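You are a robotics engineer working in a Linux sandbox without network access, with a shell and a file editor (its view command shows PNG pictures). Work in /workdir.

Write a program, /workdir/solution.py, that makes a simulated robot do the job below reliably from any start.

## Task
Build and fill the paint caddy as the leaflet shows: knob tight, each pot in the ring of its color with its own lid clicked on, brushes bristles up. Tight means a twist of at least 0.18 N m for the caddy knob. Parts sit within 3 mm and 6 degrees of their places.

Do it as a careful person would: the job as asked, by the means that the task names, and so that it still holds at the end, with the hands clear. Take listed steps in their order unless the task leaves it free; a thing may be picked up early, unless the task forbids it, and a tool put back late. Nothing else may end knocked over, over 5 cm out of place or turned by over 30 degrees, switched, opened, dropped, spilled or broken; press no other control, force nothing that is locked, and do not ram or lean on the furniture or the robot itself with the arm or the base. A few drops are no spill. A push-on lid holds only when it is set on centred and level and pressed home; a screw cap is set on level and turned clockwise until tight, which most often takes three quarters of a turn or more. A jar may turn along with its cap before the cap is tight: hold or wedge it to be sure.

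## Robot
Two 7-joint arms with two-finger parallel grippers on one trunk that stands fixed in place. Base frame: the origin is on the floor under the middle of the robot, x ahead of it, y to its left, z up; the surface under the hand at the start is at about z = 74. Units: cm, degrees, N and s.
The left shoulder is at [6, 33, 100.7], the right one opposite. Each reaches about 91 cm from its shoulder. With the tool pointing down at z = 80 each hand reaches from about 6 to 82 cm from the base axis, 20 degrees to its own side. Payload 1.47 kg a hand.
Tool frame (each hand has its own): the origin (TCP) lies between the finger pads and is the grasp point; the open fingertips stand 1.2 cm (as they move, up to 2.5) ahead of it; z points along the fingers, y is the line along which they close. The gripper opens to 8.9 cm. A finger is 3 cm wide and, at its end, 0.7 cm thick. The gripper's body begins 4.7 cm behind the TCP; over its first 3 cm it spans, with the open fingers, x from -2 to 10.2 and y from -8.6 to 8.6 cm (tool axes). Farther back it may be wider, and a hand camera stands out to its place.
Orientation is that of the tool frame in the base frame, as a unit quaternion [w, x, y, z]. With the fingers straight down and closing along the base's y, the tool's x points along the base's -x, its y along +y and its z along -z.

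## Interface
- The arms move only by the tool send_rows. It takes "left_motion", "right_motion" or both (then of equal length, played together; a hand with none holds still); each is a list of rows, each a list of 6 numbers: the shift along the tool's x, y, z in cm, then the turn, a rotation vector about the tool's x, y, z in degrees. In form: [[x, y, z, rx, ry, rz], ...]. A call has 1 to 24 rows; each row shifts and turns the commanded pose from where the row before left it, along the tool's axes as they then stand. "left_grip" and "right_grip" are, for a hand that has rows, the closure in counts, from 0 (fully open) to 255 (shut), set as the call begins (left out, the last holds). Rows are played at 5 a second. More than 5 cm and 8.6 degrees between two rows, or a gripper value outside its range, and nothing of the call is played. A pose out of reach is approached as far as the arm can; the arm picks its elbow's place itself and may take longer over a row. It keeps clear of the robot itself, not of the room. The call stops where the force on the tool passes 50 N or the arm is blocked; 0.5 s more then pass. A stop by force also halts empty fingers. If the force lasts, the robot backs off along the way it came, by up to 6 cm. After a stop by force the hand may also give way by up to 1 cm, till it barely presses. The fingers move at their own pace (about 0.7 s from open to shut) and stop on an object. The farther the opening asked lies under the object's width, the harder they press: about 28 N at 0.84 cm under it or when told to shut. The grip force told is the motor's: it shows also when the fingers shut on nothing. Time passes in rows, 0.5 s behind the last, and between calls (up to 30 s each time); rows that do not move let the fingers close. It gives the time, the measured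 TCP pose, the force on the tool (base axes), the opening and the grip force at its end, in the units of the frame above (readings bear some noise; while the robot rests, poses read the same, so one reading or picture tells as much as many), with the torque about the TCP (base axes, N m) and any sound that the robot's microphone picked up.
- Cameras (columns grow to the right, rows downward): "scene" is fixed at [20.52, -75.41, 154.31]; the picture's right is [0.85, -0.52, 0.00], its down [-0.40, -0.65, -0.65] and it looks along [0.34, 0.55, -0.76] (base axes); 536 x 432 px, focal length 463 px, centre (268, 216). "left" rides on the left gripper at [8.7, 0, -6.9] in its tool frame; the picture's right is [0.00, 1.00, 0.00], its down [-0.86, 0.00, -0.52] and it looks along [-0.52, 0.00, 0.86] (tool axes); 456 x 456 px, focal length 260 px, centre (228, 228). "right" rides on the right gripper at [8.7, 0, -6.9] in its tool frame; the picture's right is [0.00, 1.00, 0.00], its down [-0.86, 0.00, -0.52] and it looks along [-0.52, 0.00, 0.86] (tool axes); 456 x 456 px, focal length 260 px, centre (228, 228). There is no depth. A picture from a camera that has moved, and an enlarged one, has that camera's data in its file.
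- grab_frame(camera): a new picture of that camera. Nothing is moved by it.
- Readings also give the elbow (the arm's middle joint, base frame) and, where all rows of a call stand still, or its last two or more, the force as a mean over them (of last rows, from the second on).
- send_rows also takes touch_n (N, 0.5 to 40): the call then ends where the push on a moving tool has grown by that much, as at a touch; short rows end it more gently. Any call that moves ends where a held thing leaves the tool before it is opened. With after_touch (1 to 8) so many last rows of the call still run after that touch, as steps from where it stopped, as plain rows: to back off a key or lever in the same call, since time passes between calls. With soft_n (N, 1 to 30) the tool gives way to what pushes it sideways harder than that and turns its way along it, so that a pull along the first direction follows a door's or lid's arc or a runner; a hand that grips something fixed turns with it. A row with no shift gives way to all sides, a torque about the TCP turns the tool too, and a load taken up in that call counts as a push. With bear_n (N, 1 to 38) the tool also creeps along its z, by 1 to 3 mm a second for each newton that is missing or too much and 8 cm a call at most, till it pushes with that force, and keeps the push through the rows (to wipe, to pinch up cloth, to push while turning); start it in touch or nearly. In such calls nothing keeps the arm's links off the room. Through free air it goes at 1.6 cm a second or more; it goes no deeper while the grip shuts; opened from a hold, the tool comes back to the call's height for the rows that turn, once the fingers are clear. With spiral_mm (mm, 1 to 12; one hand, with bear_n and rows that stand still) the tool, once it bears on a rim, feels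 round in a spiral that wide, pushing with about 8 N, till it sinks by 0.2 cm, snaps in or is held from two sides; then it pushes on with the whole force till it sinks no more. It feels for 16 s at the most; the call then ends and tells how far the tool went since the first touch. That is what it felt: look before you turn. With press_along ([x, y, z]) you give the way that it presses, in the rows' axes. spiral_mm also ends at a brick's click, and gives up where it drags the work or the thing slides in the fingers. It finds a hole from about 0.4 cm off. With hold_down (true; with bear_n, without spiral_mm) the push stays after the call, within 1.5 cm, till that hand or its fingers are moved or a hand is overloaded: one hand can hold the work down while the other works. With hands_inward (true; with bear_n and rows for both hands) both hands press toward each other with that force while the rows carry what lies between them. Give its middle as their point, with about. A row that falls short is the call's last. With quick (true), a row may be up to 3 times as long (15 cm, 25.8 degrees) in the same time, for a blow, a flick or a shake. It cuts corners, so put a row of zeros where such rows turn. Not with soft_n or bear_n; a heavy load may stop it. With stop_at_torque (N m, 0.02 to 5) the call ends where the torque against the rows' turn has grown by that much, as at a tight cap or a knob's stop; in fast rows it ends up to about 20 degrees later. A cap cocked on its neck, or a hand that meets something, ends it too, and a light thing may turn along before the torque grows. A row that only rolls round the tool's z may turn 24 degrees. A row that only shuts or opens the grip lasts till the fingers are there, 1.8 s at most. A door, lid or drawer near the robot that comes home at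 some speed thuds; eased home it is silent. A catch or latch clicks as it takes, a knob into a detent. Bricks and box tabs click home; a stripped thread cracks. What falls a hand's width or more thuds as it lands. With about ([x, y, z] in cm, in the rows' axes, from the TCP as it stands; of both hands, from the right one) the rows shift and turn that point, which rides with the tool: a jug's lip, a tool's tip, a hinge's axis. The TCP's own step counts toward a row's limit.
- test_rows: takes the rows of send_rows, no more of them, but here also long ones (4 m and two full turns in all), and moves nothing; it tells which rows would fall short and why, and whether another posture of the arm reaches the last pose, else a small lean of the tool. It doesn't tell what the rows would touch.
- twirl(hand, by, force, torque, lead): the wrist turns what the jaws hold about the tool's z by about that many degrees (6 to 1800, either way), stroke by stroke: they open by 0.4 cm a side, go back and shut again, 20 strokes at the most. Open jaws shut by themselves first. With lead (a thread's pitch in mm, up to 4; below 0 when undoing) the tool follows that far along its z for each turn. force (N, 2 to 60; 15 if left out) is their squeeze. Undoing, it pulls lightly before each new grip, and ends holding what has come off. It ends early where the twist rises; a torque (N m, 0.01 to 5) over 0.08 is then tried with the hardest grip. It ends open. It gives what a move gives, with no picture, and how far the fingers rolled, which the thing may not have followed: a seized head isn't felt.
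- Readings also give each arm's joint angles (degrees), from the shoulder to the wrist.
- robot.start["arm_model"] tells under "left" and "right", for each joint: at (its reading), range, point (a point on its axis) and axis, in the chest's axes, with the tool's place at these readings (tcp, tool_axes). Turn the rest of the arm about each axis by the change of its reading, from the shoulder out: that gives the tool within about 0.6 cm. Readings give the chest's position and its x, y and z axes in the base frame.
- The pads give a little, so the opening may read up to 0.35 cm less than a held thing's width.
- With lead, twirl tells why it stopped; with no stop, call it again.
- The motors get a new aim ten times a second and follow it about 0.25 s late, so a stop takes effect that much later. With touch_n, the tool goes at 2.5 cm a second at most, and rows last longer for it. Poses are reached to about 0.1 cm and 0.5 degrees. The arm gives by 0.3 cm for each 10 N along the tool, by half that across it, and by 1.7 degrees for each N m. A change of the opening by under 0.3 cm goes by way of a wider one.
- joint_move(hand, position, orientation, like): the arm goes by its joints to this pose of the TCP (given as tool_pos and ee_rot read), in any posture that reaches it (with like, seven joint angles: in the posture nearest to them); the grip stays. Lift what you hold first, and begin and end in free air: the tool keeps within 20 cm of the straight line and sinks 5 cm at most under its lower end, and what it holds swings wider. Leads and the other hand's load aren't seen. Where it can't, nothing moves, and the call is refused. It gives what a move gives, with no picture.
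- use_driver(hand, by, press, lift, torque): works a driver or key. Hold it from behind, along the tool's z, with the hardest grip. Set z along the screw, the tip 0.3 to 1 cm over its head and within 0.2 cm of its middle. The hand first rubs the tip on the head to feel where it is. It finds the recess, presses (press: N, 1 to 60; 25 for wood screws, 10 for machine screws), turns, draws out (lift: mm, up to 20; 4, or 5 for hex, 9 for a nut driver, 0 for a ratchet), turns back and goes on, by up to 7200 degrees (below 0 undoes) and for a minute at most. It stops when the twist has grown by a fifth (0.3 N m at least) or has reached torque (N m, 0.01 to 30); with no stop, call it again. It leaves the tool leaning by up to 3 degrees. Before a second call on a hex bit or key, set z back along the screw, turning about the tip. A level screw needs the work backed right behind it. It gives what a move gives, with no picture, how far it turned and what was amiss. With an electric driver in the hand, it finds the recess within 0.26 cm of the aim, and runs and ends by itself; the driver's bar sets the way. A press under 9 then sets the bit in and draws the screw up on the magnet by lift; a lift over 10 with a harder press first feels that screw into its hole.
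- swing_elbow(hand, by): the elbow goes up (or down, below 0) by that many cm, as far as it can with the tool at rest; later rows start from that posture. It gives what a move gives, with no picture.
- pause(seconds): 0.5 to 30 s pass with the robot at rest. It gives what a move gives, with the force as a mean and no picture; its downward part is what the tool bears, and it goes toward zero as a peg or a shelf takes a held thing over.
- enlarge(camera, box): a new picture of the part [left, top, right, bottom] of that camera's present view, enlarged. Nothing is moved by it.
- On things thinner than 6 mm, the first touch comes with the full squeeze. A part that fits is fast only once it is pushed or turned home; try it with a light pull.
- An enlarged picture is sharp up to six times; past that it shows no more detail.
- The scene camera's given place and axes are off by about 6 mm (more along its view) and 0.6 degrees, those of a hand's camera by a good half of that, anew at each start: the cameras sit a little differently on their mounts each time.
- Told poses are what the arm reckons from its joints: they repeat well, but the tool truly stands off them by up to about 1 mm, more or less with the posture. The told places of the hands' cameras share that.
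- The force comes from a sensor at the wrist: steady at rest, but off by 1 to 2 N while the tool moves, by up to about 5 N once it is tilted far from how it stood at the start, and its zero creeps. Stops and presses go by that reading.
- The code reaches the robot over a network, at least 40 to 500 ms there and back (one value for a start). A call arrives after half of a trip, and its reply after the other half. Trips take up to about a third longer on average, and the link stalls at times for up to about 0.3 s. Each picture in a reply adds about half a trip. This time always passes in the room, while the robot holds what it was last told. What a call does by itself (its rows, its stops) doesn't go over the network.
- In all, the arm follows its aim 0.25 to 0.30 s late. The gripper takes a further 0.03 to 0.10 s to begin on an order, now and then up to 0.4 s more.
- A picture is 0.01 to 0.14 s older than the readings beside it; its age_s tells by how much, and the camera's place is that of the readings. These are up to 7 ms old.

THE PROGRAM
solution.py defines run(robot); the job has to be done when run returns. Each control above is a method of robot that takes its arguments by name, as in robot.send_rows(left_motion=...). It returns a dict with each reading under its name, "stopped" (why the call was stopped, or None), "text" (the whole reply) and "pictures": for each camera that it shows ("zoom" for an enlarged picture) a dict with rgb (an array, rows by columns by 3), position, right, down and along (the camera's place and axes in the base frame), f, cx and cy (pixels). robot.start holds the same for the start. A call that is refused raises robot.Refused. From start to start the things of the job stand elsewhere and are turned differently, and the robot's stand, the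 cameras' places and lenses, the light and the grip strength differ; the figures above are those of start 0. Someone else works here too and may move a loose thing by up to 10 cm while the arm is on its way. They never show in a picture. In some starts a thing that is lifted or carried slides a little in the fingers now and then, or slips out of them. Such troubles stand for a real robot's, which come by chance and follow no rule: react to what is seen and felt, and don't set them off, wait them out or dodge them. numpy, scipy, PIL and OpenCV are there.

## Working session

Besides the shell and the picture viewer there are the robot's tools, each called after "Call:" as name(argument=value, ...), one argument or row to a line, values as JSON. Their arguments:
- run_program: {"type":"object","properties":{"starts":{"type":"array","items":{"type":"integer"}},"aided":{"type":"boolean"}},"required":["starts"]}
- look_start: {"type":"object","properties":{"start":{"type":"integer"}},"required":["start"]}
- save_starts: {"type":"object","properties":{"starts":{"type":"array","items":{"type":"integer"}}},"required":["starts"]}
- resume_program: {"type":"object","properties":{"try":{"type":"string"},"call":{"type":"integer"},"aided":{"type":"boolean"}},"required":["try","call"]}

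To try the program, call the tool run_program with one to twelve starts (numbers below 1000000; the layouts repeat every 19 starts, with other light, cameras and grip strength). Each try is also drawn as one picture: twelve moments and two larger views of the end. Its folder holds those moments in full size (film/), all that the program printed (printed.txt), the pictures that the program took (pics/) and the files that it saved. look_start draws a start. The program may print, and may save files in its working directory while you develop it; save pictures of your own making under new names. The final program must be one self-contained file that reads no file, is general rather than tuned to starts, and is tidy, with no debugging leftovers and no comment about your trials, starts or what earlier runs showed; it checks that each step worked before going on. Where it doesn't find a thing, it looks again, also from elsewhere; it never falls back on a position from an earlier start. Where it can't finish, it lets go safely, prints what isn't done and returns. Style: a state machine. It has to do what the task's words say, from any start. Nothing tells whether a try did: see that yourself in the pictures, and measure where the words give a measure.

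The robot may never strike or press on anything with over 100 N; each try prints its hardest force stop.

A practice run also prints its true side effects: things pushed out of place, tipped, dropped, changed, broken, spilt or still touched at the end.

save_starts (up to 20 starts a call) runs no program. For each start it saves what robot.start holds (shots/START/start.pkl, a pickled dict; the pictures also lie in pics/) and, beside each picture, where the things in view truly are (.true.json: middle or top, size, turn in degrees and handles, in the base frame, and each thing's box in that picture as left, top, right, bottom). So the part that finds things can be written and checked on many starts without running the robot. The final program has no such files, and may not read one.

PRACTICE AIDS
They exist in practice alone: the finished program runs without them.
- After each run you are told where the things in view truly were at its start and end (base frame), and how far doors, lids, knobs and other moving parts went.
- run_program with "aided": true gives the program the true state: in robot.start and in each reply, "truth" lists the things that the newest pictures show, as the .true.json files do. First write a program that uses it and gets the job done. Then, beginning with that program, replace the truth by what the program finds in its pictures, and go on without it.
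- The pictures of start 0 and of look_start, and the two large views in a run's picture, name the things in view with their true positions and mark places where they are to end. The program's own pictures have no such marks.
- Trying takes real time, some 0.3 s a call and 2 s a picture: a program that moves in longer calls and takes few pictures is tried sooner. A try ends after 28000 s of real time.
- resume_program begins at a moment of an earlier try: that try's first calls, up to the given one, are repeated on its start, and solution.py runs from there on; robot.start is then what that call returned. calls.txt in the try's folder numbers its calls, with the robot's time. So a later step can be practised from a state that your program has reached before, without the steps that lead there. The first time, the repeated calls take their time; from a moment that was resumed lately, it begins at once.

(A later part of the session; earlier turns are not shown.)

```bash
cd /workdir; cat src/c_find.py
```

```text
# ------------------------------------------------------------------------------ finding things

BENCH = np.array([[22.0, -72.0], [104.0, 66.0]])        # the part of the table that is searched


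def field_of(view, cell):
    """Corner and size of the grid of table cells that a view can show."""
    rows, columns = view.rgb.shape[:2]
    corners = np.array(list(itertools.product((0, columns), (0, rows))))
    rays = np.column_stack([(corners - view.centre) / view.f, np.ones(4)]) @ view.camera[:3, :3].T
    feet = view.eye[:2] + rays[:, :2] * (view.eye[2] - TABLE) / np.maximum(-rays[:, 2:], 0.5 * np.linalg.norm(rays[:, :2], axis=1, keepdims=True))
    feet = np.vstack([feet, view.eye[:2]])
    low, high = np.clip(feet.min(0), *BENCH), np.clip(feet.max(0), *BENCH)
    return low, tuple(int(n) for n in np.maximum((high - low) / cell, 8))


def peaks(scores, least, distance, count):
    rows, columns = np.nonzero((scores >= least) & (scores == cv2.dilate(scores, np.ones((distance, distance)))))
    order = np.argsort(-scores[rows, columns])[:count]
    return list(zip(rows[order], columns[order]))


def spot(view, shape, count, cell=0.14):
    """Likely poses of a shape that stands on the table, by the circles of its face."""
    corner, size = field_of(view, cell)
    height = TABLE + shape.face
    edges = edge_field(cv2.GaussianBlur(view.plan(view.soft, height, corner, cell, size), (0, 0), 0.7), view.floor)
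    edges *= view.plan(view.free, height, corner, cell, size)[..., None]
    on_face = shape.points[:, 2] == shape.face
    half = int(shape.radius / cell) + 2
    yaws = np.arange(0, shape.period, np.degrees(3 * cell / shape.radius)) if 0 < shape.period < 360 else [0]
    scores = []
    for yaw in yaws:
        cells = np.round(shape.points[on_face] @ rot(Z * yaw).T / cell).astype(int) + half
        kernel = np.zeros((2 * half + 1, 2 * half + 1, 2), np.float32)
        np.add.at(kernel, (cells[:, 1], cells[:, 0]), -doubled(shape.tangents[on_face] @ rot(Z * yaw).T) / on_face.sum())
        scores.append(sum(cv2.filter2D(edges[..., k], -1, kernel[..., k], borderType=cv2.BORDER_CONSTANT) for k in (0, 1)))
    scores = np.array(scores)
    return [standing(*(corner + cell * np.array([column, row])), yaws[scores[:, row, column].argmax()])
            for row, column in peaks(scores.max(0), 0.27, 11, count)]


def circle(z, *radii):
    return np.array([radius * heading(a) + Z * z for radius in radii for a in range(0, 360, 20)])


class Look:
    """The colours on and round a shape that is laid over a picture."""

    def __init__(self, view, shape, frame, others=()):
        self.view, self.frame, self.others = view, frame, [(shape, frame), *others]
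        self.towards = bearing(apply(inverse(frame), view.eye))
        self.ground = view.tint(apply(standing(*frame[:2, 3]), circle(0.1, shape.radius + 1.2)), self.others)

    def at(self, *points, vivid=False):
        return self.view.tint(apply(self.frame, np.vstack(points)), self.others, vivid)

    def flank(self, z0, z1, radius):
        return np.array([radius * heading(self.towards + a) + Z * z for a in (-30, 0, 30) for z in np.linspace(z0, z1, 5)])

    def brightness(self, tint):
        return tint.value / self.ground.value


def pot_colour(look):
    neck = look.at(circle(3.85, 1.6))
    white = neck.saturation < 0.35 and look.brightness(neck) > 1.05
    return look.at(circle(3.85, 0.5, 0.9), look.flank(0.5, 2.5, 1.85), vivid=True).paint if white else None


def lid_colour(look):
    middle, edge = look.at(circle(1.2, 0.4, 0.9)), look.at(circle(1.2, 1.7))
    even = abs(middle.value - edge.value) < 0.25 * edge.value and abs(middle.saturation - edge.saturation) < 0.2
    return look.at(circle(1.2, 0.9, 1.7), look.flank(0.3, 0.8, 2.1), vivid=True).paint if even else None


def spacer_colour(look):
    top, bore = look.at(circle(5.25, 1.0)), look.at(circle(5.25, 0.35))
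    grey = top.saturation < 0.3 and look.brightness(top) > 0.95 and bore.value < 0.55 * top.value
    return "grey" if grey and not look.at(look.flank(1, 4.5, 1.2), vivid=True).near(10, 50, 0.25) else None


def grip_colour(look):
    body = look.at(circle(4.05, 1.1), look.flank(0.6, 3.5, 1.4), vivid=True)
    dark = look.brightness(body) < 1.05 and look.brightness(look.at(circle(4.05, 0.35))) < 0.45
    return "brown" if dark and body.near(0, 50, 0.08) else None


def knob_colour(look):
    beside = look.at(circle(2.45, 1.8))
    bare = beside.paint != "yellow" and look.brightness(beside) < 1.3
    return "gold" if bare and look.at(circle(2.45, 0.5, 1.1), vivid=True).near(45, 13, 0.4) else None


def holder_colour(look):
    rings = look.at(*(circle(0.75, 0.95) + (x, y, 0) for x, y in SOCKETS))
    return "black" if rings.saturation < 0.4 and look.brightness(rings) < 0.85 else None


@dataclass(frozen=True, eq=False)
class Kind:
    """A sort of part. It is gripped across width, between its heights low and high.

    On its way onto the base its underside meets something at the heights in gates. It ends at seat,
    and counts as home when it is seen within slack of that height. Upside down it is gripped across
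    the width and to the depth in under. It has its own colour up to the height painted.
    """
    name: str
    shape: Shape
    colour_of: object
    width: float
    low: float
    high: float
    gates: tuple
    seat: float
    slack: float
    under: tuple = None
    painted: float = np.inf

    @property
    def upturned(self):
        """How it is gripped when it stands on its head, with heights from what is then its underside."""
        width, depth = self.under
        return replace(self, width=width, low=self.shape.height - depth, high=self.shape.height)

    def is_home(self, offset, leeway=1.0):
        """Whether a part with this pose in the frame of its seat sits there."""
        return (np.hypot(*offset[:2, 3]) < 0.2 + self.slack * leeway and abs(offset[2, 3]) < self.slack * leeway
                and tilt_of(offset) < 3 + 2 * leeway)


SPACERS = Kind("spacer", SPACER, spacer_colour, 2.3, 3.9, 5.2, (STUD_TOP, POST_TOP), DECK, 0.35)
HOLDERS = Kind("brush holder", HOLDER, holder_colour, 2.3, 0.9, 1.8, (STUD_TOP, POST_TOP), 7.0, 0.35, (6.15, 0.8))
GRIPS = Kind("carrying grip", GRIP, grip_colour, 2.7, 1.8, 4.0, (STUD_TOP, POST_TOP), 8.8, 0.35)
KNOBS = Kind("knob", KNOB, knob_colour, 3.0, 1.0, 2.4, (STUD_TOP,), 12.9, 0.3, (2.4, 0.85))
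POTS = Kind("pot", POT, pot_colour, 3.6, 1.8, 3.0, (RING_TOP,), DECK, 0.3, (3.6, 1.6), 3.0)
LIDS = Kind("lid", LID, lid_colour, 4.1, 0.3, 1.05, (5.6,), 4.9, 0.2, (4.1, 0.75))
BRUSHES = Kind("brush", BRUSH, None, 1.25, 11.75, 14.2, (7.7, SOCKET_TOP), 1.85, 0.75, None, 11.0)
LOOSE_KINDS = (POTS, LIDS, HOLDERS, GRIPS, SPACERS, KNOBS)              # the least mistakable first


@dataclass
class Sighting:
    kind: Kind
    colour: str
    pose: np.ndarray
    weight: float


def sightings(view, kinds, fixtures):
    """The parts of these kinds that stand loose in the picture, clear of the fixtures."""
    found = []
    for kind in kinds:
        shape = kind.shape
        for frame in spot(view, shape, 3 if shape.period else 14):
            if clearance(frame[None, :3, 3], fixtures, 1) < 0.5 or not kind.colour_of(Look(view, shape, frame, fixtures)):
                continue
            match = refine([view], shape, frame, frame, (0.4, 0.4, 0.2, 0, 0, 3 * bool(shape.period)), fixtures, (3, 2))
            look = Look(view, shape, match.pose, fixtures)
            alone = all(apart(match.pose, s.pose) > 1.0 + s.kind.shape.radius for s in found)
            if match.support > 0.6 and match.seen > 0.5 and look.ground.saturation < 0.33 and alone and kind.colour_of(look):
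                weight = (match.support - 0.5) * match.seen * view.scale(frame[:3, 3])
                found.append(Sighting(kind, kind.colour_of(look), on_table(match.pose), weight))
    return found


def on_table(frame):
    return standing(*frame[:2, 3], yaw_of(frame))


def find_rack(view):
    """The match of the wooden brush rack anywhere in the picture, or None."""
    rim = np.array([(x, y, RACK_TOP) for x in np.linspace(-10.4, 10.4, 9) for y in (-1.5, 1.5)])
    for frame in spot(view, RACK, 3, 0.25):
        match = locate(view, RACK, frame, (0.6, 0.4, 0, 0, 0, 3), (0.5, 0.5, 0.3, 0, 0, 3), frame)
        wood = [view.tint(apply(match.pose, points)).near(32, 14, 0.25) for points in np.split(rim, 3)]
        if match.support > 0.45 and match.seen > 0.7 and all(wood):
            return match
    return None


def ring_agreement(view, frame):
    """The share of the visible ring tops that has the colour that it should have."""
    points = np.vstack([circle(RING_TOP, 2.1) + (x, y, 0) for x, y in RINGS.values()])
    points, hues = apply(frame, points), np.repeat(list(HUES.values()), len(points) // len(RINGS))
    colours = cv2.cvtColor(lookup(view.rgb, view.project(points))[None].astype(np.float32) / 255, cv2.COLOR_RGB2HSV)[0]
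    shown = view.shows(points)
    return (shown & (abs(wrap(colours[:, 0] - hues)) < 16) & (colours[:, 1] > 0.3)).sum() / max(shown.sum(), 60)


def find_base(view, riders=()):
    """The match of the caddy's base anywhere in the picture, or None. riders are the parts on it."""
    for frame in spot(view, BASE, 3, 0.25):
        frame = max((standing(*frame[:2, 3], yaw) for yaw in range(0, 360, 4)), key=lambda f: ring_agreement(view, f))
        others = [(part.shape, frame @ part.place) for part in riders]
        match = locate(view, BASE, frame, (0.6, 0.6, 0, 0, 0, 8), (0.5, 0.5, 0.4, 0.4, 0.4, 3), others=others)
        if match.support > 0.5 and ring_agreement(view, match.pose) > 0.45:
            return match
    return None


def best_of(find, views):
    return max(filter(None, map(find, views)), key=lambda match: match.support * match.seen, default=None)


def find_leaflet(views, base):
    """The leaflet's pose, from its lower and side edges in several pictures."""
    places = np.array(list(itertools.product(np.arange(6, 36, 0.6), np.arange(-24, 24, 0.8), [0]))) + (*base[:2, 3], TABLE)
    yaws = np.arange(-24, 25, 2)
    scores = np.zeros((len(yaws), len(places)))
    for view in views:
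        edges = cv2.GaussianBlur(edge_field(view.soft, 2 * view.floor) * view.free[..., None], (0, 0), 2.0)
        for row, yaw in zip(scores, yaws):
            points, tangents = LEAFLET.points[::2] @ rot(Z * yaw).T, LEAFLET.tangents[::2] @ rot(Z * yaw).T
            points = places[:, None] + points
            row += (lookup(edges, view.project(points)) * doubled(view.normals(points, tangents))).sum((1, 2))
    row, column = np.unravel_index(scores.argmax(), scores.shape)
    return standing(*places[column, :2], yaws[row])


def mount_error_from(views, base):
    """How far a hand's camera sits off its told place, from its pictures of the base. None if they disagree."""
    matches = [(view, locate(view, BASE, base, (2, 2, 0, 0, 0, 6), (1, 1, 1, 1, 1, 3))) for view in views]
    seen = [(view.told, inverse(view.camera) @ match.pose) for view, match in matches if match.support > 0.55]
    if len(seen) < 2:
        return None

    def misfit(guess):
        back, error = inverse(standing(*guess[6:])), pose(guess[:3], rot(guess[3:6]))
        rests = [back @ told @ error @ local for told, local in seen]
        return np.concatenate([np.r_[rest[:3, 3] / 0.05, turn_of(rest) / 0.12] for rest in rests]
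                              + [guess[:6] / 0.35, [(guess[9] - TABLE) / 0.1]])

    best = least_squares(misfit, np.r_[np.zeros(6), base[:2, 3], yaw_of(base), TABLE])
    return best.x[:6] if len(seen) == len(views) and best.cost < 60 else None


# ------------------------------------------------------------------- finding a part that fell

# hue, how far from it, saturation from and to, brightness from and to (against the picture's median)
WINDOWS = {**{colour: (hue, 38 if colour == "green" else 18, 0.4, 1, 0.2, 9) for colour, hue in HUES.items()},
           "teal": (190, 18, 0.45, 1, 0.2, 9), "gold": (46, 13, 0.35, 1, 0.2, 9), "brown": (10, 35, 0.1, 1, 0, 1.0),
           "black": (0, 181, 0, 0.4, 0, 0.8), "grey": (0, 181, 0, 0.3, 0.5, 9)}


def colour_map(view, colour):
    """1 where the picture may show a part of this colour, else 0."""
    hue, saturation, value = cv2.split(cv2.cvtColor(view.soft ** 2, cv2.COLOR_RGB2HSV))
    value = value / np.median(value[view.free > 0])
    middle, within, palest, fullest, darkest, brightest = WINDOWS[colour]
    return ((abs(wrap(hue - middle)) < within) & (saturation >= palest) & (saturation <= fullest)
            & (value >= darkest) & (value <= brightest)).astype(np.float32)


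def all_ways_up(shape):
    """Turns that cover every way in which the shape can lie."""
    step = np.degrees(0.9 / shape.size)
    tilts = spread(0, 90, step)
    for tilt in tilts if shape.reversible else np.r_[tilts, 90 + tilts[1:]]:
        for azimuth in spread(0, 360, step / max(np.sin(np.radians(tilt)), 0.01))[1:]:
            for spin in spread(0, shape.period, step)[1:] if shape.period else [0]:
                yield rot(Z * azimuth) @ rot(Y * tilt) @ rot(Z * spin)


def at_rest(shape, frame, eye):
    """The pose on the bare table (upright, on its side or on its head) that looks most like frame from eye."""
    tilt, ray = tilt_of(frame), apply(frame, shape.middle) - eye
    axes = rot(heading(bearing(frame[:3, 2]) + 90) * (90 * round(tilt / 90) - tilt)) @ frame[:3, :3]
    height = TABLE - ((shape.skin - shape.middle) @ axes[2]).min()
    return pose(eye + ray * (height - eye[2]) / ray[2] - axes @ shape.middle, axes)


class Finder:
    """Finds a part that may lie in any way, within reach of a point, in pictures from several sides."""

    def __init__(self, views, kind, colour, others, around, reach):
        self.views, self.kind, self.shape, self.others = views, kind, kind.shape, others
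        self.around, self.reach = np.array([*around[:2], TABLE]), reach
        self.maps = [colour_map(view, colour) for view in views]

    def middles(self, cell=0.4):
        """Points with the part's colour and with edges near by, and whether another thing may prop it there."""
        shape, ticks = self.shape, np.arange(-self.reach, self.reach, cell)
        points = self.around + np.stack(np.meshgrid(ticks, ticks, np.arange(0.55, 11, cell)), -1).reshape(-1, 3)
        votes, scores = np.zeros(len(points)), np.zeros(len(points))
        for view, colours in zip(self.views, self.maps):
            blur = min(shape.radius, 2) * view.scale(self.around)
            edgy = cv2.GaussianBlur(np.linalg.norm(view.edges, axis=2) * colours, (0, 0), 0.6 * blur)
            merit = cv2.GaussianBlur(colours, (0, 0), 0.35 * blur) * np.minimum(edgy / 0.08, 1)
            shown = view.shows(points, self.others)
            votes += shown
            scores += shown * np.log(lookup(merit, view.project(points)) + 0.02)
        likely = (votes >= 2) & (scores > votes * np.log(0.3))
        points, scores = points[likely], scores[likely] / votes[likely]
        propped = np.any([gaps_to(points, *other) < shape.size for other in self.others], axis=0)
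        kept = np.flatnonzero(propped | (points[:, 2] < TABLE + shape.size))
        kept = kept[np.argsort(-scores[kept])[:12000 if shape.size < 3 else 2500]]
        return points[kept], propped[kept]

    def guesses(self):
        """Rough poses that suit the edges, best first."""
        shape, (points, propped), guesses = self.shape, self.middles(), []
        fields = [cv2.GaussianBlur(view.edges * view.free[..., None], (0, 0), 0.17 * view.scale(self.around))
                  for view in self.views]
        for axes in all_ways_up(shape):
            air = points[:, 2] + ((shape.skin - shape.middle) @ axes[2]).min() - TABLE
            places = points[(air > -0.3) & (propped | (air < 0.3))]
            if len(places):
                scores, centre = np.zeros(len(places)), np.median(places, axis=0)
                for view, field in zip(self.views, fields):
                    edge, tangents = shape.outline((view.eye - centre) @ axes + shape.middle)
                    stride = 1 + len(edge) // 45
                    edge, tangents = (edge[::stride] - shape.middle) @ axes.T, tangents[::stride] @ axes.T
                    found = lookup(field, view.project(places[:, None] + edge))
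                    scores += np.einsum("kni,ni->k", found, doubled(view.normals(centre + edge, tangents))) / len(edge)
                guesses += [(scores[k], pose(places[k] - axes @ shape.middle, axes)) for k in np.argsort(-scores)[:3]]
        distinct = []
        for _, frame in sorted(guesses, key=lambda guess: -guess[0]):
            if len(distinct) < 40 and all(np.linalg.norm(frame[:3, 3] - other[:3, 3]) > 0.9 for other in distinct):
                distinct.append(frame)
        return distinct

    def colour_share(self, frame):
        """The share of the part's coloured body that has its colour in the pictures."""
        shape, painted = self.shape, self.kind.painted
        flesh = apply(frame, shape.skin[shape.skin[:, 2] < painted] * (0.8, 0.8, 0.9) + 0.1 * shape.middle)
        others = [(Shape(shape.solids[shape.solids[:, 2] > painted]), frame), *self.others]
        values = np.concatenate([lookup(colours, view.project(flesh))[view.shows(flesh, others)]
                                 for view, colours in zip(self.views, self.maps)])
        return values.sum() / max(len(values), 30)

    def right_side_out(self, frame):
        """How well a lid's sides agree with the pictures: the open one is darker inside its rim."""
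        agreed, weight = 0.01, 0.02
        for view in self.views:
            eye = apply(inverse(frame), view.eye)
            rim, inside = (apply(frame, circle(LID.height * (eye[2] > 0), radius)) for radius in (1.87, 1.5))
            shown = view.shows(rim, self.others) & view.shows(inside, self.others)
            if shown.sum() > 5:
                light = [lookup(view.soft, view.project(ring[shown])).max(1) for ring in (rim, inside)]
                facing = (eye[2] / np.linalg.norm(eye)) ** 2
                agreed += facing * ((np.median(light[0] / light[1]) > 1.08) == (eye[2] < 0))
                weight += facing
        return agreed / weight

    def merit(self, match, doubt=0.0):
        """How much speaks for a match; 0 if it cannot be the part."""
        shape, frame = self.shape, match.pose
        twin = any(other is shape and np.linalg.norm(apply(place, shape.middle) - apply(frame, shape.middle)) < 1
                   for other, place in self.others)
        if match.support < 0.45 or match.seen < 0.3 or twin or self.colour_share(frame) < 0.35:
            return 0.0
        sides = 0.3 + 0.7 * self.right_side_out(frame) if self.kind is LIDS else 1.0
        return (match.support - doubt - 0.3) * np.sqrt(match.seen * self.colour_share(frame)) * sides

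    def fit(self, frame, shift, rise, sway):
        play = shift, shift, rise, sway, sway, 12 * bool(self.shape.period or tilt_of(frame) % 180 > 1)
        return refine(self.views, self.shape, frame, pose(apply(frame, self.shape.middle)), play, self.others, (7, 5, 3, 2, 2))

    def best(self, berths, hunches):
        """The part's likeliest pose, or None. It sits in a berth, rests on the table or leans on something."""
        shape, eye = self.shape, np.mean([view.eye for view in self.views], axis=0)
        hunches = sorted(hunches, key=lambda frame: -support(self.views, shape, frame, self.others).support)[:6]
        free = sorted((self.fit(frame, 0.5, 0.5, 12) for frame in hunches + self.guesses()), key=self.merit, reverse=True)[:8]
        free += [self.fit(match.pose @ shape.flip, 0.5, 0.5, 12) for match in free[:4]]
        options = [(-0.03, self.fit(frame, 0.1, 0.05, 1)) for frame in berths]
        for match in free:
            skin, resting = apply(match.pose, shape.skin), at_rest(shape, match.pose, eye)
            if clearance(skin, self.others, 1) < 0.6 and skin[:, 2].min() > TABLE - 0.4:
                options.append((0.04, match))
            if clearance(apply(resting, shape.skin), self.others, 1) > -0.4:
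                options.append((0.0, self.fit(resting, 0.5, 0.05, 3 * (45 < tilt_of(resting) < 135))))
        doubt, match = max(options, key=lambda option: self.merit(option[1], option[0]))
        return match.pose if self.merit(match, doubt) > 0.13 else None
```

```bash
cd /workdir; cat src/d_bench.py src/e_plan.py
```

```text
# ------------------------------------------------------------------------- what is on the table

WIDE_GAP, NARROW_GAP = 1.6, 1.0         # how much wider than a part the jaws are opened


@dataclass(eq=False)
class Thing:
    """Its place is given on its carrier, if it has one, and is None while it is not known."""
    shape: Shape
    place: np.ndarray = None
    carrier: "Thing" = None

    @property
    def pose(self):
        return self.place if self.carrier is None else self.carrier.pose @ self.place

    @property
    def top(self):
        return apply(self.pose, self.shape.skin)[:, 2].max()

    def put(self, frame):
        self.place = frame if self.carrier is None else inverse(self.carrier.pose) @ frame

    def bounds(self, margin=0.0):
        """Points round the thing, to aim a camera at."""
        radius = self.shape.radius + margin
        return apply(self.pose, np.vstack([circle(0, radius), circle(self.shape.height if radius < 8 else 2, radius)]))


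@dataclass(eq=False)
class Part(Thing):
    kind: Kind = None
    colour: str = None
    fast: bool = False          # screwed tight or clicked on
    fallen: bool = False        # it may be anywhere and any way up
    last_seen: np.ndarray = None
    setbacks: tuple = ()        # the poses of the tool at which something went wrong with it
    hole: np.ndarray = None     # a brush's own place in the rack

    def __str__(self):
        return f"{self.colour} {self.kind.name}"

    @property
    def gape(self):
        """How wide the jaws are opened to take it."""
        return self.kind.width + (NARROW_GAP if self.fallen else WIDE_GAP)

    def lose(self, near, fallen=True):
        self.place, self.carrier, self.last_seen, self.fallen = None, None, near[:3, 3], fallen


class Bench:
    """What is known of the things on the table."""

    def __init__(self):
        self.base, self.rack, self.leaflet = Thing(BASE), Thing(RACK), Thing(LEAFLET)
        colours = {SPACERS: ["grey"], HOLDERS: ["black"], GRIPS: ["brown"], KNOBS: ["gold"], POTS: HUES, LIDS: HUES}
        self.parts = [Part(kind.shape, kind=kind, colour=colour) for kind in colours for colour in colours[kind]]
        holes = [pose((x, 0, RACK_FLOOR)) for x in RACK_HOLES]
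        self.parts += [Part(BRUSH, hole, self.rack, BRUSHES, "teal", hole=hole) for hole in holes]

    def obstacles(self, *left_out):
        things = [self.base, self.rack, self.leaflet, *self.parts]
        return [(thing.shape, thing.pose) for thing in things if thing.place is not None and thing not in left_out]

    def loose(self):
        """The parts that stand upright on the table."""
        return [part for part in self.parts if part.carrier is None and not part.fallen and part.kind is not BRUSHES]

    def seated(self):
        return [part for part in self.parts if part.carrier is self.base]

    def missing(self):
        """The parts that are not yet on the base, in the leaflet's order."""
        return [part for part in self.parts if part.carrier is not self.base]

    def seats(self, part):
        """The places on the base that are open to a part. A brush's sockets come farthest first."""
        spots = SOCKETS if part.kind is BRUSHES else [RINGS.get(part.colour, (0, 0))]
        taken = [other.place for other in self.seated() if other.kind is part.kind and other is not part]
        seats = [seat for seat in (pose((*spot, part.kind.seat)) for spot in spots) if all(apart(seat, t) > 1 for t in taken)]
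        return sorted(seats, key=lambda seat: -apart(self.base.pose @ seat, standing(0, self.rack.pose[1, 3])))

    def berths(self, part):
        """Pairs of a carrier and a place on it that is made for the part."""
        return [(self.base, seat) for seat in self.seats(part)] + [(self.rack, part.hole)] * (part.kind is BRUSHES)

    def settle(self, part, frame):
        """Takes note of where a lost part was found: in its seat, upright on the table or otherwise."""
        for carrier, place in self.berths(part):
            if part.kind.is_home(inverse(carrier.pose @ place) @ frame) and (part.fast or part.kind not in (KNOBS, LIDS)):
                part.carrier, part.place, part.fallen = carrier, place, False
                return
        if not part.shape.period:
            frame = pose(frame[:3, 3], rot(Z * bearing(frame[:3, 2])) @ rot(Y * tilt_of(frame)))
        air = apply(frame, part.shape.skin)[:, 2].min() - TABLE
        part.fast, part.fallen = False, tilt_of(frame) > 8 or air > 0.5
        if part.fallen:
            part.place = shifted(frame, -Z * air) if air < 0.3 else frame
        else:
            part.place = standing(*frame[:2, 3], yaw_of(frame) if part.shape.period else 0)

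    def retrieve(self, part, views, around):
        """Looks for a lost part in pictures from several sides, and tells whether it was found."""
        rack = part.kind is BRUSHES and best_of(find_rack, views)
        if rack and apart(rack.pose, self.rack.pose) > 1.5:
            before = yaw_of(self.rack.pose)
            self.rack.place = standing(*rack.pose[:2, 3], before + wrap(yaw_of(rack.pose) - before, 180))
        hunches = [shifted(carrier.pose @ place, Z * rise) for carrier, place in self.berths(part) for rise in np.arange(0, 10, 0.4)]
        if part.kind in LOOSE_KINDS:
            hunches += [sighting.pose for view in views for sighting in sightings(view, [part.kind], self.obstacles())]
        frame = find_fallen(views, part.shape, part.colour, around, self.obstacles(), hunches)
        if frame is not None:
            self.settle(part, frame)
        return frame is not None

    def note(self, views):
        """Brings the places of the loose parts up to date with these pictures."""
        loose = self.loose()
        kinds, fixtures = [k for k in LOOSE_KINDS if any(part.kind is k for part in loose)], self.obstacles(*loose)
        groups = []
        for sighting in sorted((s for view in views for s in sightings(view, kinds, fixtures)), key=lambda s: -s.weight):
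            for group in groups:
                if (group.kind, group.colour) == (sighting.kind, sighting.colour) and apart(group.pose, sighting.pose) < 2:
                    group.weight += sighting.weight
                    break
            else:
                groups.append(sighting)
        unseen = {(part.kind, part.colour): part for part in loose}
        for group in sorted(groups, key=lambda g: -g.weight):
            part = unseen.get((group.kind, group.colour))
            if part is None or part.place is not None and apart(part.place, group.pose) > 13:
                continue
            if all(other is part or other.place is None or
                   apart(other.place, group.pose) > min(other.shape.radius + part.shape.radius, 4.5) for other in loose):
                part.place = group.pose
                del unseen[group.kind, group.colour]


# ------------------------------------------------------------------------------------ planning

CRUISE = 7.5                            # the least height over the table on the way
EASY = 6.0                              # a plan of this cost is good enough


class Arm:
    """The reach and the bulk of one arm; side is 1 for the left and -1 for the right."""
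    FLANGE, WRIST_OFFSET, WRIST_RADIUS, STRETCH = 24.7, 7.6, 4.7, 64.8

    def __init__(self, side):
        self.side, self.shoulder = side, np.array([6.0, 33.0 * side, 100.7])

    def wrist(self, tool):
        """Where the wrist is, and by how much the camera is rolled from pointing away from the shoulder."""
        roll = bearing((tool[:3, 3] - self.shoulder) @ tool[:3, :3])
        return apply(tool, -self.WRIST_OFFSET * heading(roll) - self.FLANGE * Z), roll

    def strain(self, tool):
        """0 for an easy pose, growing towards the arm's limits and infinite beyond them."""
        wrist, roll = self.wrist(tool)
        span, across = np.linalg.norm(wrist - self.shoulder), -self.side * tool[1, 3]
        if not 24 < span < self.STRETCH - 0.4 or abs(roll) > 152 or across > 28:
            return np.inf
        return 1.5 / (self.STRETCH - span) + max(35 - span, 0) / 4 + (roll / 150) ** 4 + max(across, 0) / 25

    def drawn_in(self, tool):
        """The pose, shifted on its level towards the shoulder as far as is needed to reach it."""
        out = self.wrist(tool)[0] - self.shoulder
        excess = np.hypot(*out[:2]) - np.sqrt(max((self.STRETCH - 0.5) ** 2 - out[2] ** 2, 0))
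        return shifted(tool, -excess * heading(bearing(out))) if excess > 0 else tool

    def body(self, tool, opening):
        """Points on the hand and on the underside of the wrist and the forearm."""
        wrist, roll = self.wrist(tool)
        under = wrist - self.WRIST_RADIUS * Z
        corners = [apply(tool, -4.4 * heading(roll) - 16.5 * Z), wrist + self.WRIST_RADIUS * tool[:3, 2],
                   under, under + 0.4 * (self.shoulder - wrist) + 5.5 * Z]
        profile = np.vstack([np.linspace(a, b, count) for a, b, count in zip(corners, corners[1:], (5, 3, 18))])
        across = np.outer(np.linspace(-10, 10, 15), heading(bearing(self.shoulder - wrist) + 90))
        return np.vstack([apply(tool, gripper_skin(round(opening, 1))), *(profile[:, None] + across)])

    def sweep(self, start, goal, vias, height):
        """Poses on one level from over start to over goal. The camera never swings past the shoulder."""
        ends = []
        for tool in (start, goal):
            yaw = bearing(tool[:3, 1]) + 90
            lean = bearing((-tool[2, 2], tool[:3, 2] @ heading(yaw)))
            ends.append(np.array([wrap(yaw - bearing(tool[:3, 3] - self.shoulder)), lean]))
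        corners = np.array([start[:2, 3], *vias, goal[:2, 3]])
        marks = np.cumsum(np.r_[0, np.linalg.norm(np.diff(corners, axis=0), axis=1) + 1e-6])
        poses = []
        for share in spread(0, 1, 1 / max(marks[-1] / 2.5, *abs(ends[1] - ends[0]) / 6, 1)):
            position = np.array([*(np.interp(share * marks[-1], marks, column) for column in corners.T), height])
            roll, lean = ends[0] + share * (ends[1] - ends[0])
            poses.append(self.drawn_in(pose(position, attitude(bearing(position - self.shoulder) + roll, lean))))
        return poses

    def route(self, start, goal, opening, obstacles, load=np.zeros((0, 3))):
        """A short and roomy way in three legs (up, over, down), or None. load is points in the tool's frame."""
        def room_along(poses):
            points = [np.vstack([self.body(tool, opening), apply(tool, load)]) for tool in poses]
            return clearance(np.vstack(points), obstacles, 3.5)

        def column(end, height):
            return [self.drawn_in(shifted(end, Z * rise)) for rise in np.linspace(0, height - end[2, 3], 2 + int(abs(height - end[2, 3]) / 2.5))[1:-1]]

        hang = max(-(np.vstack([gripper_skin(round(opening, 1)), load]) @ tool[2, :3]).min() for tool in (start, goal))
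        lowest = TABLE + CRUISE + hang
        heights = [*(lowest + np.arange(0, 28, 2.5)), *(z for z in (start[2, 3], goal[2, 3]) if z > lowest)]
        rings = [[end[:2, 3] + 11 * heading(angle)[:2] for angle in range(0, 360, 45)] for end in (start, goal)]
        detours = [[]] + [[via] for via in rings[0] + rings[1]] + [list(pair) for pair in itertools.product(*rings)]
        ways = []
        for vias, height in itertools.product(detours, heights):
            length = np.linalg.norm(np.diff([start[:2, 3], *vias, goal[:2, 3]], axis=0), axis=1).sum()
            climb = abs(height - start[2, 3]) + abs(height - goal[2, 3]) + 0.3 * height
            ways.append((length + 6 * len(vias) + climb, vias, height))
        best, least = None, np.inf
        for length, vias, height in sorted(ways, key=lambda way: way[0]):
            if length >= least:
                break
            over, up, down = self.sweep(start, goal, vias, height), column(start, height), column(goal, height)
            slanted = [tool for leg, end in ((up, start), (down, goal)) for tool in leg if apart(tool, end) > 0.2]
            if all(self.strain(tool) < np.inf for tool in over[1:]) and (not slanted or room_along(slanted) > 0.15):
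                room = room_along(over)
                if room > 0.7 and length + 8 * (3.5 / room - 1) < least:
                    best, least = (up + over[:1], over[1:], down[::-1] + [goal]), length + 8 * (3.5 / room - 1)
        return best


def grasps_from_above(kind):
    """Pairs of a cost and the tool's pose in the frame of a part, the plainest grasp first."""
    options = [(lean, 0.0) for lean in (0, 10, -10, 15, 17.5, 20, -20, 22.5, 25, 30, -30, 35, 40, 45, 50)]
    options += [(lean, slide) for lean in (0, 10, -10) for slide in (0.6, -0.6) if kind in (POTS, BRUSHES)]
    grasps = []
    for lean, slide in options:
        slope, depth, side = np.tan(np.radians(abs(lean))), (kind.high - kind.low) / 2, 1 if lean >= 0 else -1
        overlap = -depth * slope, min(depth / max(slope, 1e-9), 3.0 * np.hypot(1, slope) - depth * slope)
        lowest_corner, axes = np.array([slide - side * np.mean(overlap), 0, kind.low]), attitude(0, lean)
        grasps.append((abs(lean) / 20 + abs(slide), pose(lowest_corner - axes @ (-side * 1.5, 0, fingertip(kind.width)), axes)))
    return sorted(grasps, key=lambda grasp: grasp[0])


def grasps_from_aside(kind):
    """Grasps for a part that lies on its side. By the slanting ones it can be stood up."""
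    grasps, length = [], kind.shape.height
    depth = min(kind.width / 2 - 0.18, max(1.0, 4 - length))
    for lean, share in itertools.product((55, 60, 50, 45, -35, -40, -45, -50, -55, 75, -75, 89, -89), (0.55, 0.72, 0.4)):
        side, sine, slope = np.sign(lean), np.sin(np.radians(abs(lean))), np.tan(np.radians(abs(lean)))
        covered = min(depth * slope, 3 / sine - depth / slope) - depth / slope
        far_corner, axes = np.array([side * depth, 0, max(share * length + covered / 2, 3 * sine + 0.25)]), attitude(0, lean)
        cost = 1 + abs(abs(lean) - 50) / 30 + 3 * abs(share - 0.55)
        grasps.append((cost, pose(far_corner - axes @ (side * 1.5, 0, fingertip(kind.width)), axes)))
    return grasps


def grasps_for(kind, frame):
    """The grasps that may suit a part as it stands or lies, the plainest first."""
    tilt = tilt_of(frame)
    grasps = grasps_from_above(kind) if tilt < 60 or tilt > 120 or kind is HOLDERS else []
    if tilt > 30 and kind is not HOLDERS:
        grasps += grasps_from_aside(kind)
    return sorted(((cost, kind.shape.flip @ grasp if tilt > 120 else grasp) for cost, grasp in grasps), key=lambda g: g[0])


def release_height(kind, grasp):
    """How high over the base a part's underside is when it is let go: the palm must stay over the stud."""
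    if kind.gates[0] != STUD_TOP:
        return kind.seat
    stud = apply(inverse(grasp), Z * (STUD_TOP - kind.seat))
    return kind.seat + max(0.0, (4.1 + stud[2]) / grasp[2, 2])


@dataclass(eq=False)
class Plan:
    """One move of a part, held with grasp: from start to its place on a carrier, or on the table."""
    cost: float
    part: Part
    hand: Arm
    grasp: np.ndarray
    start: np.ndarray
    place: np.ndarray
    carrier: Thing

    @property
    def target(self):
        return Thing(None, self.place, self.carrier).pose

    @property
    def final(self):
        return self.carrier is not None and self.carrier.shape is BASE

    @property
    def seat(self):
        """The height over the table at which the part's underside ends."""
        return 0.0 if self.carrier is None else self.place[2, 3]

    @property
    def gates(self):
        """The heights at which it meets something on its way there."""
        return self.part.kind.gates if self.final else (0.0 if self.carrier is None else RACK_TOP,)


class Planner:
    """Chooses the hand and the stances for moving one part. Costs at or over a bound count as infinite."""

    def __init__(self, bench, hands, part):
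        self.bench, self.hands, self.part, self.kind = bench, hands, part, part.kind
        self.obstacles = bench.obstacles(part)

    def stance(self, hand, grasp, frame, opening, rise, bound=np.inf):
        """The cost of holding the part in frame, with reach to lift it straight by rise, and its best turn."""
        nearby = [(shape, f) for shape, f in self.obstacles if apart(f, frame) < shape.radius + 12]
        face = apply(frame, circle(self.kind.high, self.kind.width / 2))
        options = []
        for turn in self.part.shape.symmetries:
            tool = frame @ turn @ grasp
            if abs(tool[2, 1]) < 0.3 and tool[2, 2] < -0.45:
                shunned = sum(3 * np.exp(-angle_between(bad, tool) / 25) for bad in self.part.setbacks if apart(bad, tool) < 6)
                strain = hand.strain(tool) + 0.5 * hand.strain(shifted(tool, Z * rise))
                options.append((strain + shunned + 10 * abs(tool[2, 1]), tool, turn))
        best = np.inf, None
        for strain, tool, turn in sorted(options, key=lambda option: option[0]):
            if strain >= min(bound, best[0]):
                break
            body = hand.body(tool, opening)
            room = clearance(body, self.obstacles, 2.0)
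            if room > 0.15 and body[:, 2].min() > TABLE + 0.08:
                eye, hidden = (tool @ CAMERA)[:3, 3] + 3 * Z, np.zeros(len(face), bool)
                for shape, f in nearby:
                    hidden |= shape.hides(apply(inverse(f), face), apply(inverse(f), eye), 0)
                cost = strain + (2.0 / room - 1) + 4 * hidden.mean()
                if cost < min(bound, best[0]):
                    best = cost, turn
        return best

    def at(self, hand, grasp, frame, bound=np.inf):
        """The cost of taking the part from frame or setting it there, and frame turned to suit the hand."""
        cost, turn = self.stance(hand, grasp, frame, self.part.gape, 6.0 if self.kind is BRUSHES else 3.0, bound)
        return cost, None if turn is None else frame @ turn

    def on_base(self, hand, grasp, bound=np.inf):
        """The cost of putting the part on the base, and its place there. It may take a later seat at a cost."""
        height, best = release_height(self.kind, grasp), (np.inf, None)
        for rank, seat in enumerate(self.bench.seats(self.part)):
            frame = shifted(self.bench.base.pose @ seat, Z * (height - self.kind.seat))
            cost, turn = self.stance(hand, grasp, frame, self.kind.width + NARROW_GAP, self.kind.gates[0] + 4.0 - height,
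                                     min(bound, best[0]) - 8 * rank)
            if turn is not None:
                best = cost + 8 * rank, seat @ turn
        return best

    def direct(self, frame):
        """The best plan that takes the part from frame straight to its seat, or None."""
        best, bound = None, np.inf
        grasps = grasps_from_above(KNOBS)[:1] if self.kind is KNOBS else grasps_for(self.kind, frame)
        for (cost, grasp), hand in itertools.product(grasps, self.hands):
            pick_cost, start = self.at(hand, grasp, frame, bound - cost)
            if start is not None:
                seat_cost, seat = self.on_base(hand, grasp, bound - cost - pick_cost)
                if seat is not None:
                    bound = cost + pick_cost + seat_cost
                    best = Plan(bound, self.part, hand, grasp, start, seat, self.bench.base)
        return best

    def havens(self, lying):
        """Pairs of a carrier and a place where the part can wait: its hole in the rack, or roomy spots on the table."""
        shape = self.part.shape
        if self.kind is BRUSHES and not lying:
            return [(self.bench.rack, self.part.hole)]
        spots = [standing(x, y) for x in np.arange(34, 56, 3.0) for y in np.arange(-45, 46, 3.0)]
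        spots.sort(key=lambda spot: 0.07 * apart(spot, standing(44, 0)) - clearance(spot[None, :3, 3], self.obstacles, 9 + 4 * lying))
        places = []
        for spot in spots:
            if len(places) < 4 and all(apart(spot, other) > 8 for other in places):
                places.append(spot)
        if lying:
            on_side = pose((-shape.height / 2, 0, shape.skin[:, 0].max()), rot(Y * 90))
            places = [spot @ standing(0, 0, yaw, 0) @ on_side for spot in places for yaw in (45, 135, 225, 315)]
        return [(None, place) for place in places if clearance(apply(place, shape.skin), self.obstacles, 2) > 1]

    def to_haven(self, hand, grasp, haven, bound=np.inf):
        carrier, place = haven
        frame = Thing(None, place, carrier).pose
        cost, turned = self.at(hand, grasp, frame, bound)
        return None if turned is None else Plan(cost, self.part, hand, grasp, None, place @ inverse(frame) @ turned, carrier)

    def relay(self, frame, lying=False):
        """The best plan that sets the part down where another hand or grasp can take it on, or None."""
        best, bound = None, np.inf
        picks = [(cost, hand, grasp) for (cost, grasp), hand in itertools.product(grasps_for(self.kind, frame), self.hands)]
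        for carrier, place in self.havens(lying):
            if best and apart(best.place, place) > 8 + self.part.shape.height * lying:
                break
            there = Thing(None, place, carrier).pose
            onward = self.direct(there) or lying and self.relay(there)
            for cost, hand, grasp in picks if onward else ():
                cost += onward.cost + 2
                pick_cost, start = self.at(hand, grasp, frame, bound - cost)
                plan = start is not None and self.to_haven(hand, grasp, (carrier, place), bound - cost - pick_cost)
                if plan:
                    bound = cost + pick_cost + plan.cost
                    best = replace(plan, cost=bound, start=start)
        return best

    def set_aside(self, hand, grasp):
        """A plan that frees the hand of the part that it holds with grasp, or None."""
        havens = (haven for lying in (False, True) for haven in self.havens(lying))
        return next(filter(None, (self.to_haven(hand, grasp, haven) for haven in havens)), None)

    def best(self):
        """The best plan for the part. One that is on its head or hemmed in is laid on its side first."""
        frame = self.part.pose
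        plans = [self.direct(frame)]
        if plans[0] is None or plans[0].cost > EASY and (self.kind is not BRUSHES or self.part.fallen):
            plans.append(self.relay(frame))
        return min(filter(None, plans), key=lambda plan: plan.cost, default=None) or self.part.fallen and self.relay(frame, True)


def next_plan(bench, hands, parts):
    """A plan for one of these parts. Fallen ones come first, then those whose seats are hardest to reach."""
    def urgency(part):
        seat = bench.base.pose @ bench.seats(part)[0]
        return part.fallen, min(apart(seat, pose(hand.shoulder)) for hand in hands) - 0.01 * apart(seat, part.pose)

    plans = []
    for part in sorted(parts, key=urgency, reverse=True):
        plans.append(Planner(bench, hands, part).best())
        if plans[-1] and (plans[-1].cost <= EASY or part.fallen):
            return plans[-1]
    return min(filter(None, plans), key=lambda plan: plan.cost + 1.5 * plans.index(plan), default=None)


def clearing_plan(bench, hands, part):
    """A plan that takes a near neighbour out of the way of a part, or None."""
    neighbours = [other for other in bench.loose() if other is not part and apart(other.pose, part.pose) < 16]
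    neighbours.sort(key=lambda other: apart(other.pose, part.pose))
    return next(filter(None, (Planner(bench, hands, other).relay(other.pose) for other in neighbours)), None)
```

```bash
cd /workdir; cat src/f_hand.py
```

```text
# ------------------------------------------------------------------------------ moving a hand

class Trouble(Exception):
    """A step did not work."""


class BaseMoved(Trouble):
    """The base is not where it was last seen."""


class Hand(Arm):
    """One arm of the robot with its gripper and camera."""
    STILL = [0.0] * 6

    def __init__(self, robot, name):
        super().__init__(1 if name == "left" else -1)
        self.robot, self.name, self.reply = robot, name, robot.start
        self.lens = robot.start["pictures"][name]
        self.mount_error, self.calibrated, self.heard = np.zeros(6), False, ""
        self.skew = np.eye(4)           # from the told poses of the tool to those that go with the pictures
        self.home = pose((44, 46 * self.side, 108), attitude(18 * self.side))

    def reading(self, name):
        return self.reply[f"{self.name}_{name}"]

    @property
    def told(self):
        w, x, y, z = self.reading("ee_rot")
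        return pose(self.reading("tool_pos"), Rotation.from_quat((x, y, z, w)).as_matrix())

    @property
    def tool(self):
        return self.skew @ self.told

    @property
    def opening(self):
        return self.reading("opening")

    @property
    def elbow_swing(self):
        """How far the elbow has wandered from the top of its arc."""
        return abs(self.reading("joint angles")[2])

    def is_at(self, goal, within, turned):
        return np.linalg.norm(self.tool[:3, 3] - goal[:3, 3]) < within and angle_between(self.tool, goal) < turned

    def send(self, rows, opening=None, **options):
        """Plays the rows and returns why they were stopped, if they were."""
        if opening is not None:
            options[f"{self.name}_grip"] = int(np.clip(round(255 * (1 - opening / FULL_OPENING)), 0, 255))
        for first in range(0, len(rows), 24):
            self.reply = self.robot.send_rows(**{f"{self.name}_motion": rows[first:first + 24]}, **options)
            self.heard += "".join(line for line in self.reply["text"].splitlines() if line.startswith("heard"))
            if self.reply["stopped"]:
                return self.reply["stopped"]
        return None

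    def rows_through(self, poses, step=3.0):
        rows, last = [], self.tool
        for goal in poses:
            shift, turn = goal[:3, 3] - last[:3, 3], turn_of(inverse(last) @ goal)
            count = int(max(np.linalg.norm(shift) / step, np.linalg.norm(turn) / 8)) + 1
            rows += [[*(shift @ last[:3, :3] @ rot(turn * k / count) / count).tolist(), *(turn / count).tolist()]
                     for k in range(count)]
            last = goal
        return rows

    def move(self, *poses, opening=None, step=3.0):
        """Goes through the poses in free air and comes to rest at the last."""
        stopped = self.send(self.rows_through(poses, step) + [self.STILL] * 2, opening)
        if not stopped and not self.is_at(poses[-1], 0.3, 1.0):
            stopped = self.send(self.rows_through(poses[-1:], step) + [self.STILL] * 2)
        if stopped or not self.is_at(poses[-1], 0.6, 2.0):
            raise Trouble(f"the {self.name} hand did not get where it was sent ({stopped or 'it fell short'})")

    def feel(self, poses, force):
        """Goes through the poses, one to a row, and tells whether a touch ended that."""
        return bool(self.send(self.rows_through(poses) + [self.STILL], touch_n=force))

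    def rise(self, by):
        if by > 0:
            self.move(self.drawn_in(shifted(self.tool, Z * by)))

    def set_jaws(self, opening):
        self.send([self.STILL], opening)

    def twirl(self, by, **options):
        """Turns the held thing on a fine thread and returns why that was stopped, if it was."""
        self.reply = self.robot.twirl(hand=self.name, by=by, lead=float(np.sign(by)), **options)
        return self.reply["stopped"]

    def raise_elbow(self):
        if self.elbow_swing > 22:
            self.reply = self.robot.swing_elbow(hand=self.name, by=25)

    def unwind(self, goal):
        """Goes to a pose high over the table by the joints, into the posture with the elbow up."""
        x, y, z, w = Rotation.from_matrix(goal[:3, :3]).as_quat().tolist()
        self.reply = self.robot.joint_move(hand=self.name, position=goal[:3, 3].tolist(), orientation=[w, x, y, z],
                                           like=[22.0 * self.side, 0, 0, 110, 0, 70, 0])
        if not self.is_at(goal, 1.0, 3.0):
            self.move(goal)

    def look(self, points=None, box=None):
        """A new picture: the whole view, a box of it, or the part of it round some points."""
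        if points is not None:
            local = apply(inverse(self.tool @ CAMERA), points)
            size = self.lens["rgb"].shape[0]
            pixels = np.clip(self.lens["f"] * local[:, :2] / np.maximum(local[:, 2:], 1) + (self.lens["cx"], self.lens["cy"]), 0, size)
            side = int(np.clip(np.ptp(pixels, axis=0).max() + 24, size / 5, size))
            corner = np.clip((pixels.min(0) + pixels.max(0) - side) / 2, 0, size - side).astype(int).tolist()
            box = [*corner, corner[0] + side, corner[1] + side]
        if box is None:
            picture = self.robot.grab_frame(camera=self.name)["pictures"][self.name]
        else:
            picture = self.robot.enlarge(camera=self.name, box=box)["pictures"]["zoom"]
        view = View(picture, self.opening, self.mount_error)
        self.skew = view.tool @ inverse(self.told)
        return view

    def scan(self):
        """The whole view, and its far corners enlarged."""
        size = self.lens["rgb"].shape[0]
        side = int(0.61 * size)
        return [self.look(), self.look(box=[0, 0, side, side]), self.look(box=[size - side, 0, size, side])]
```

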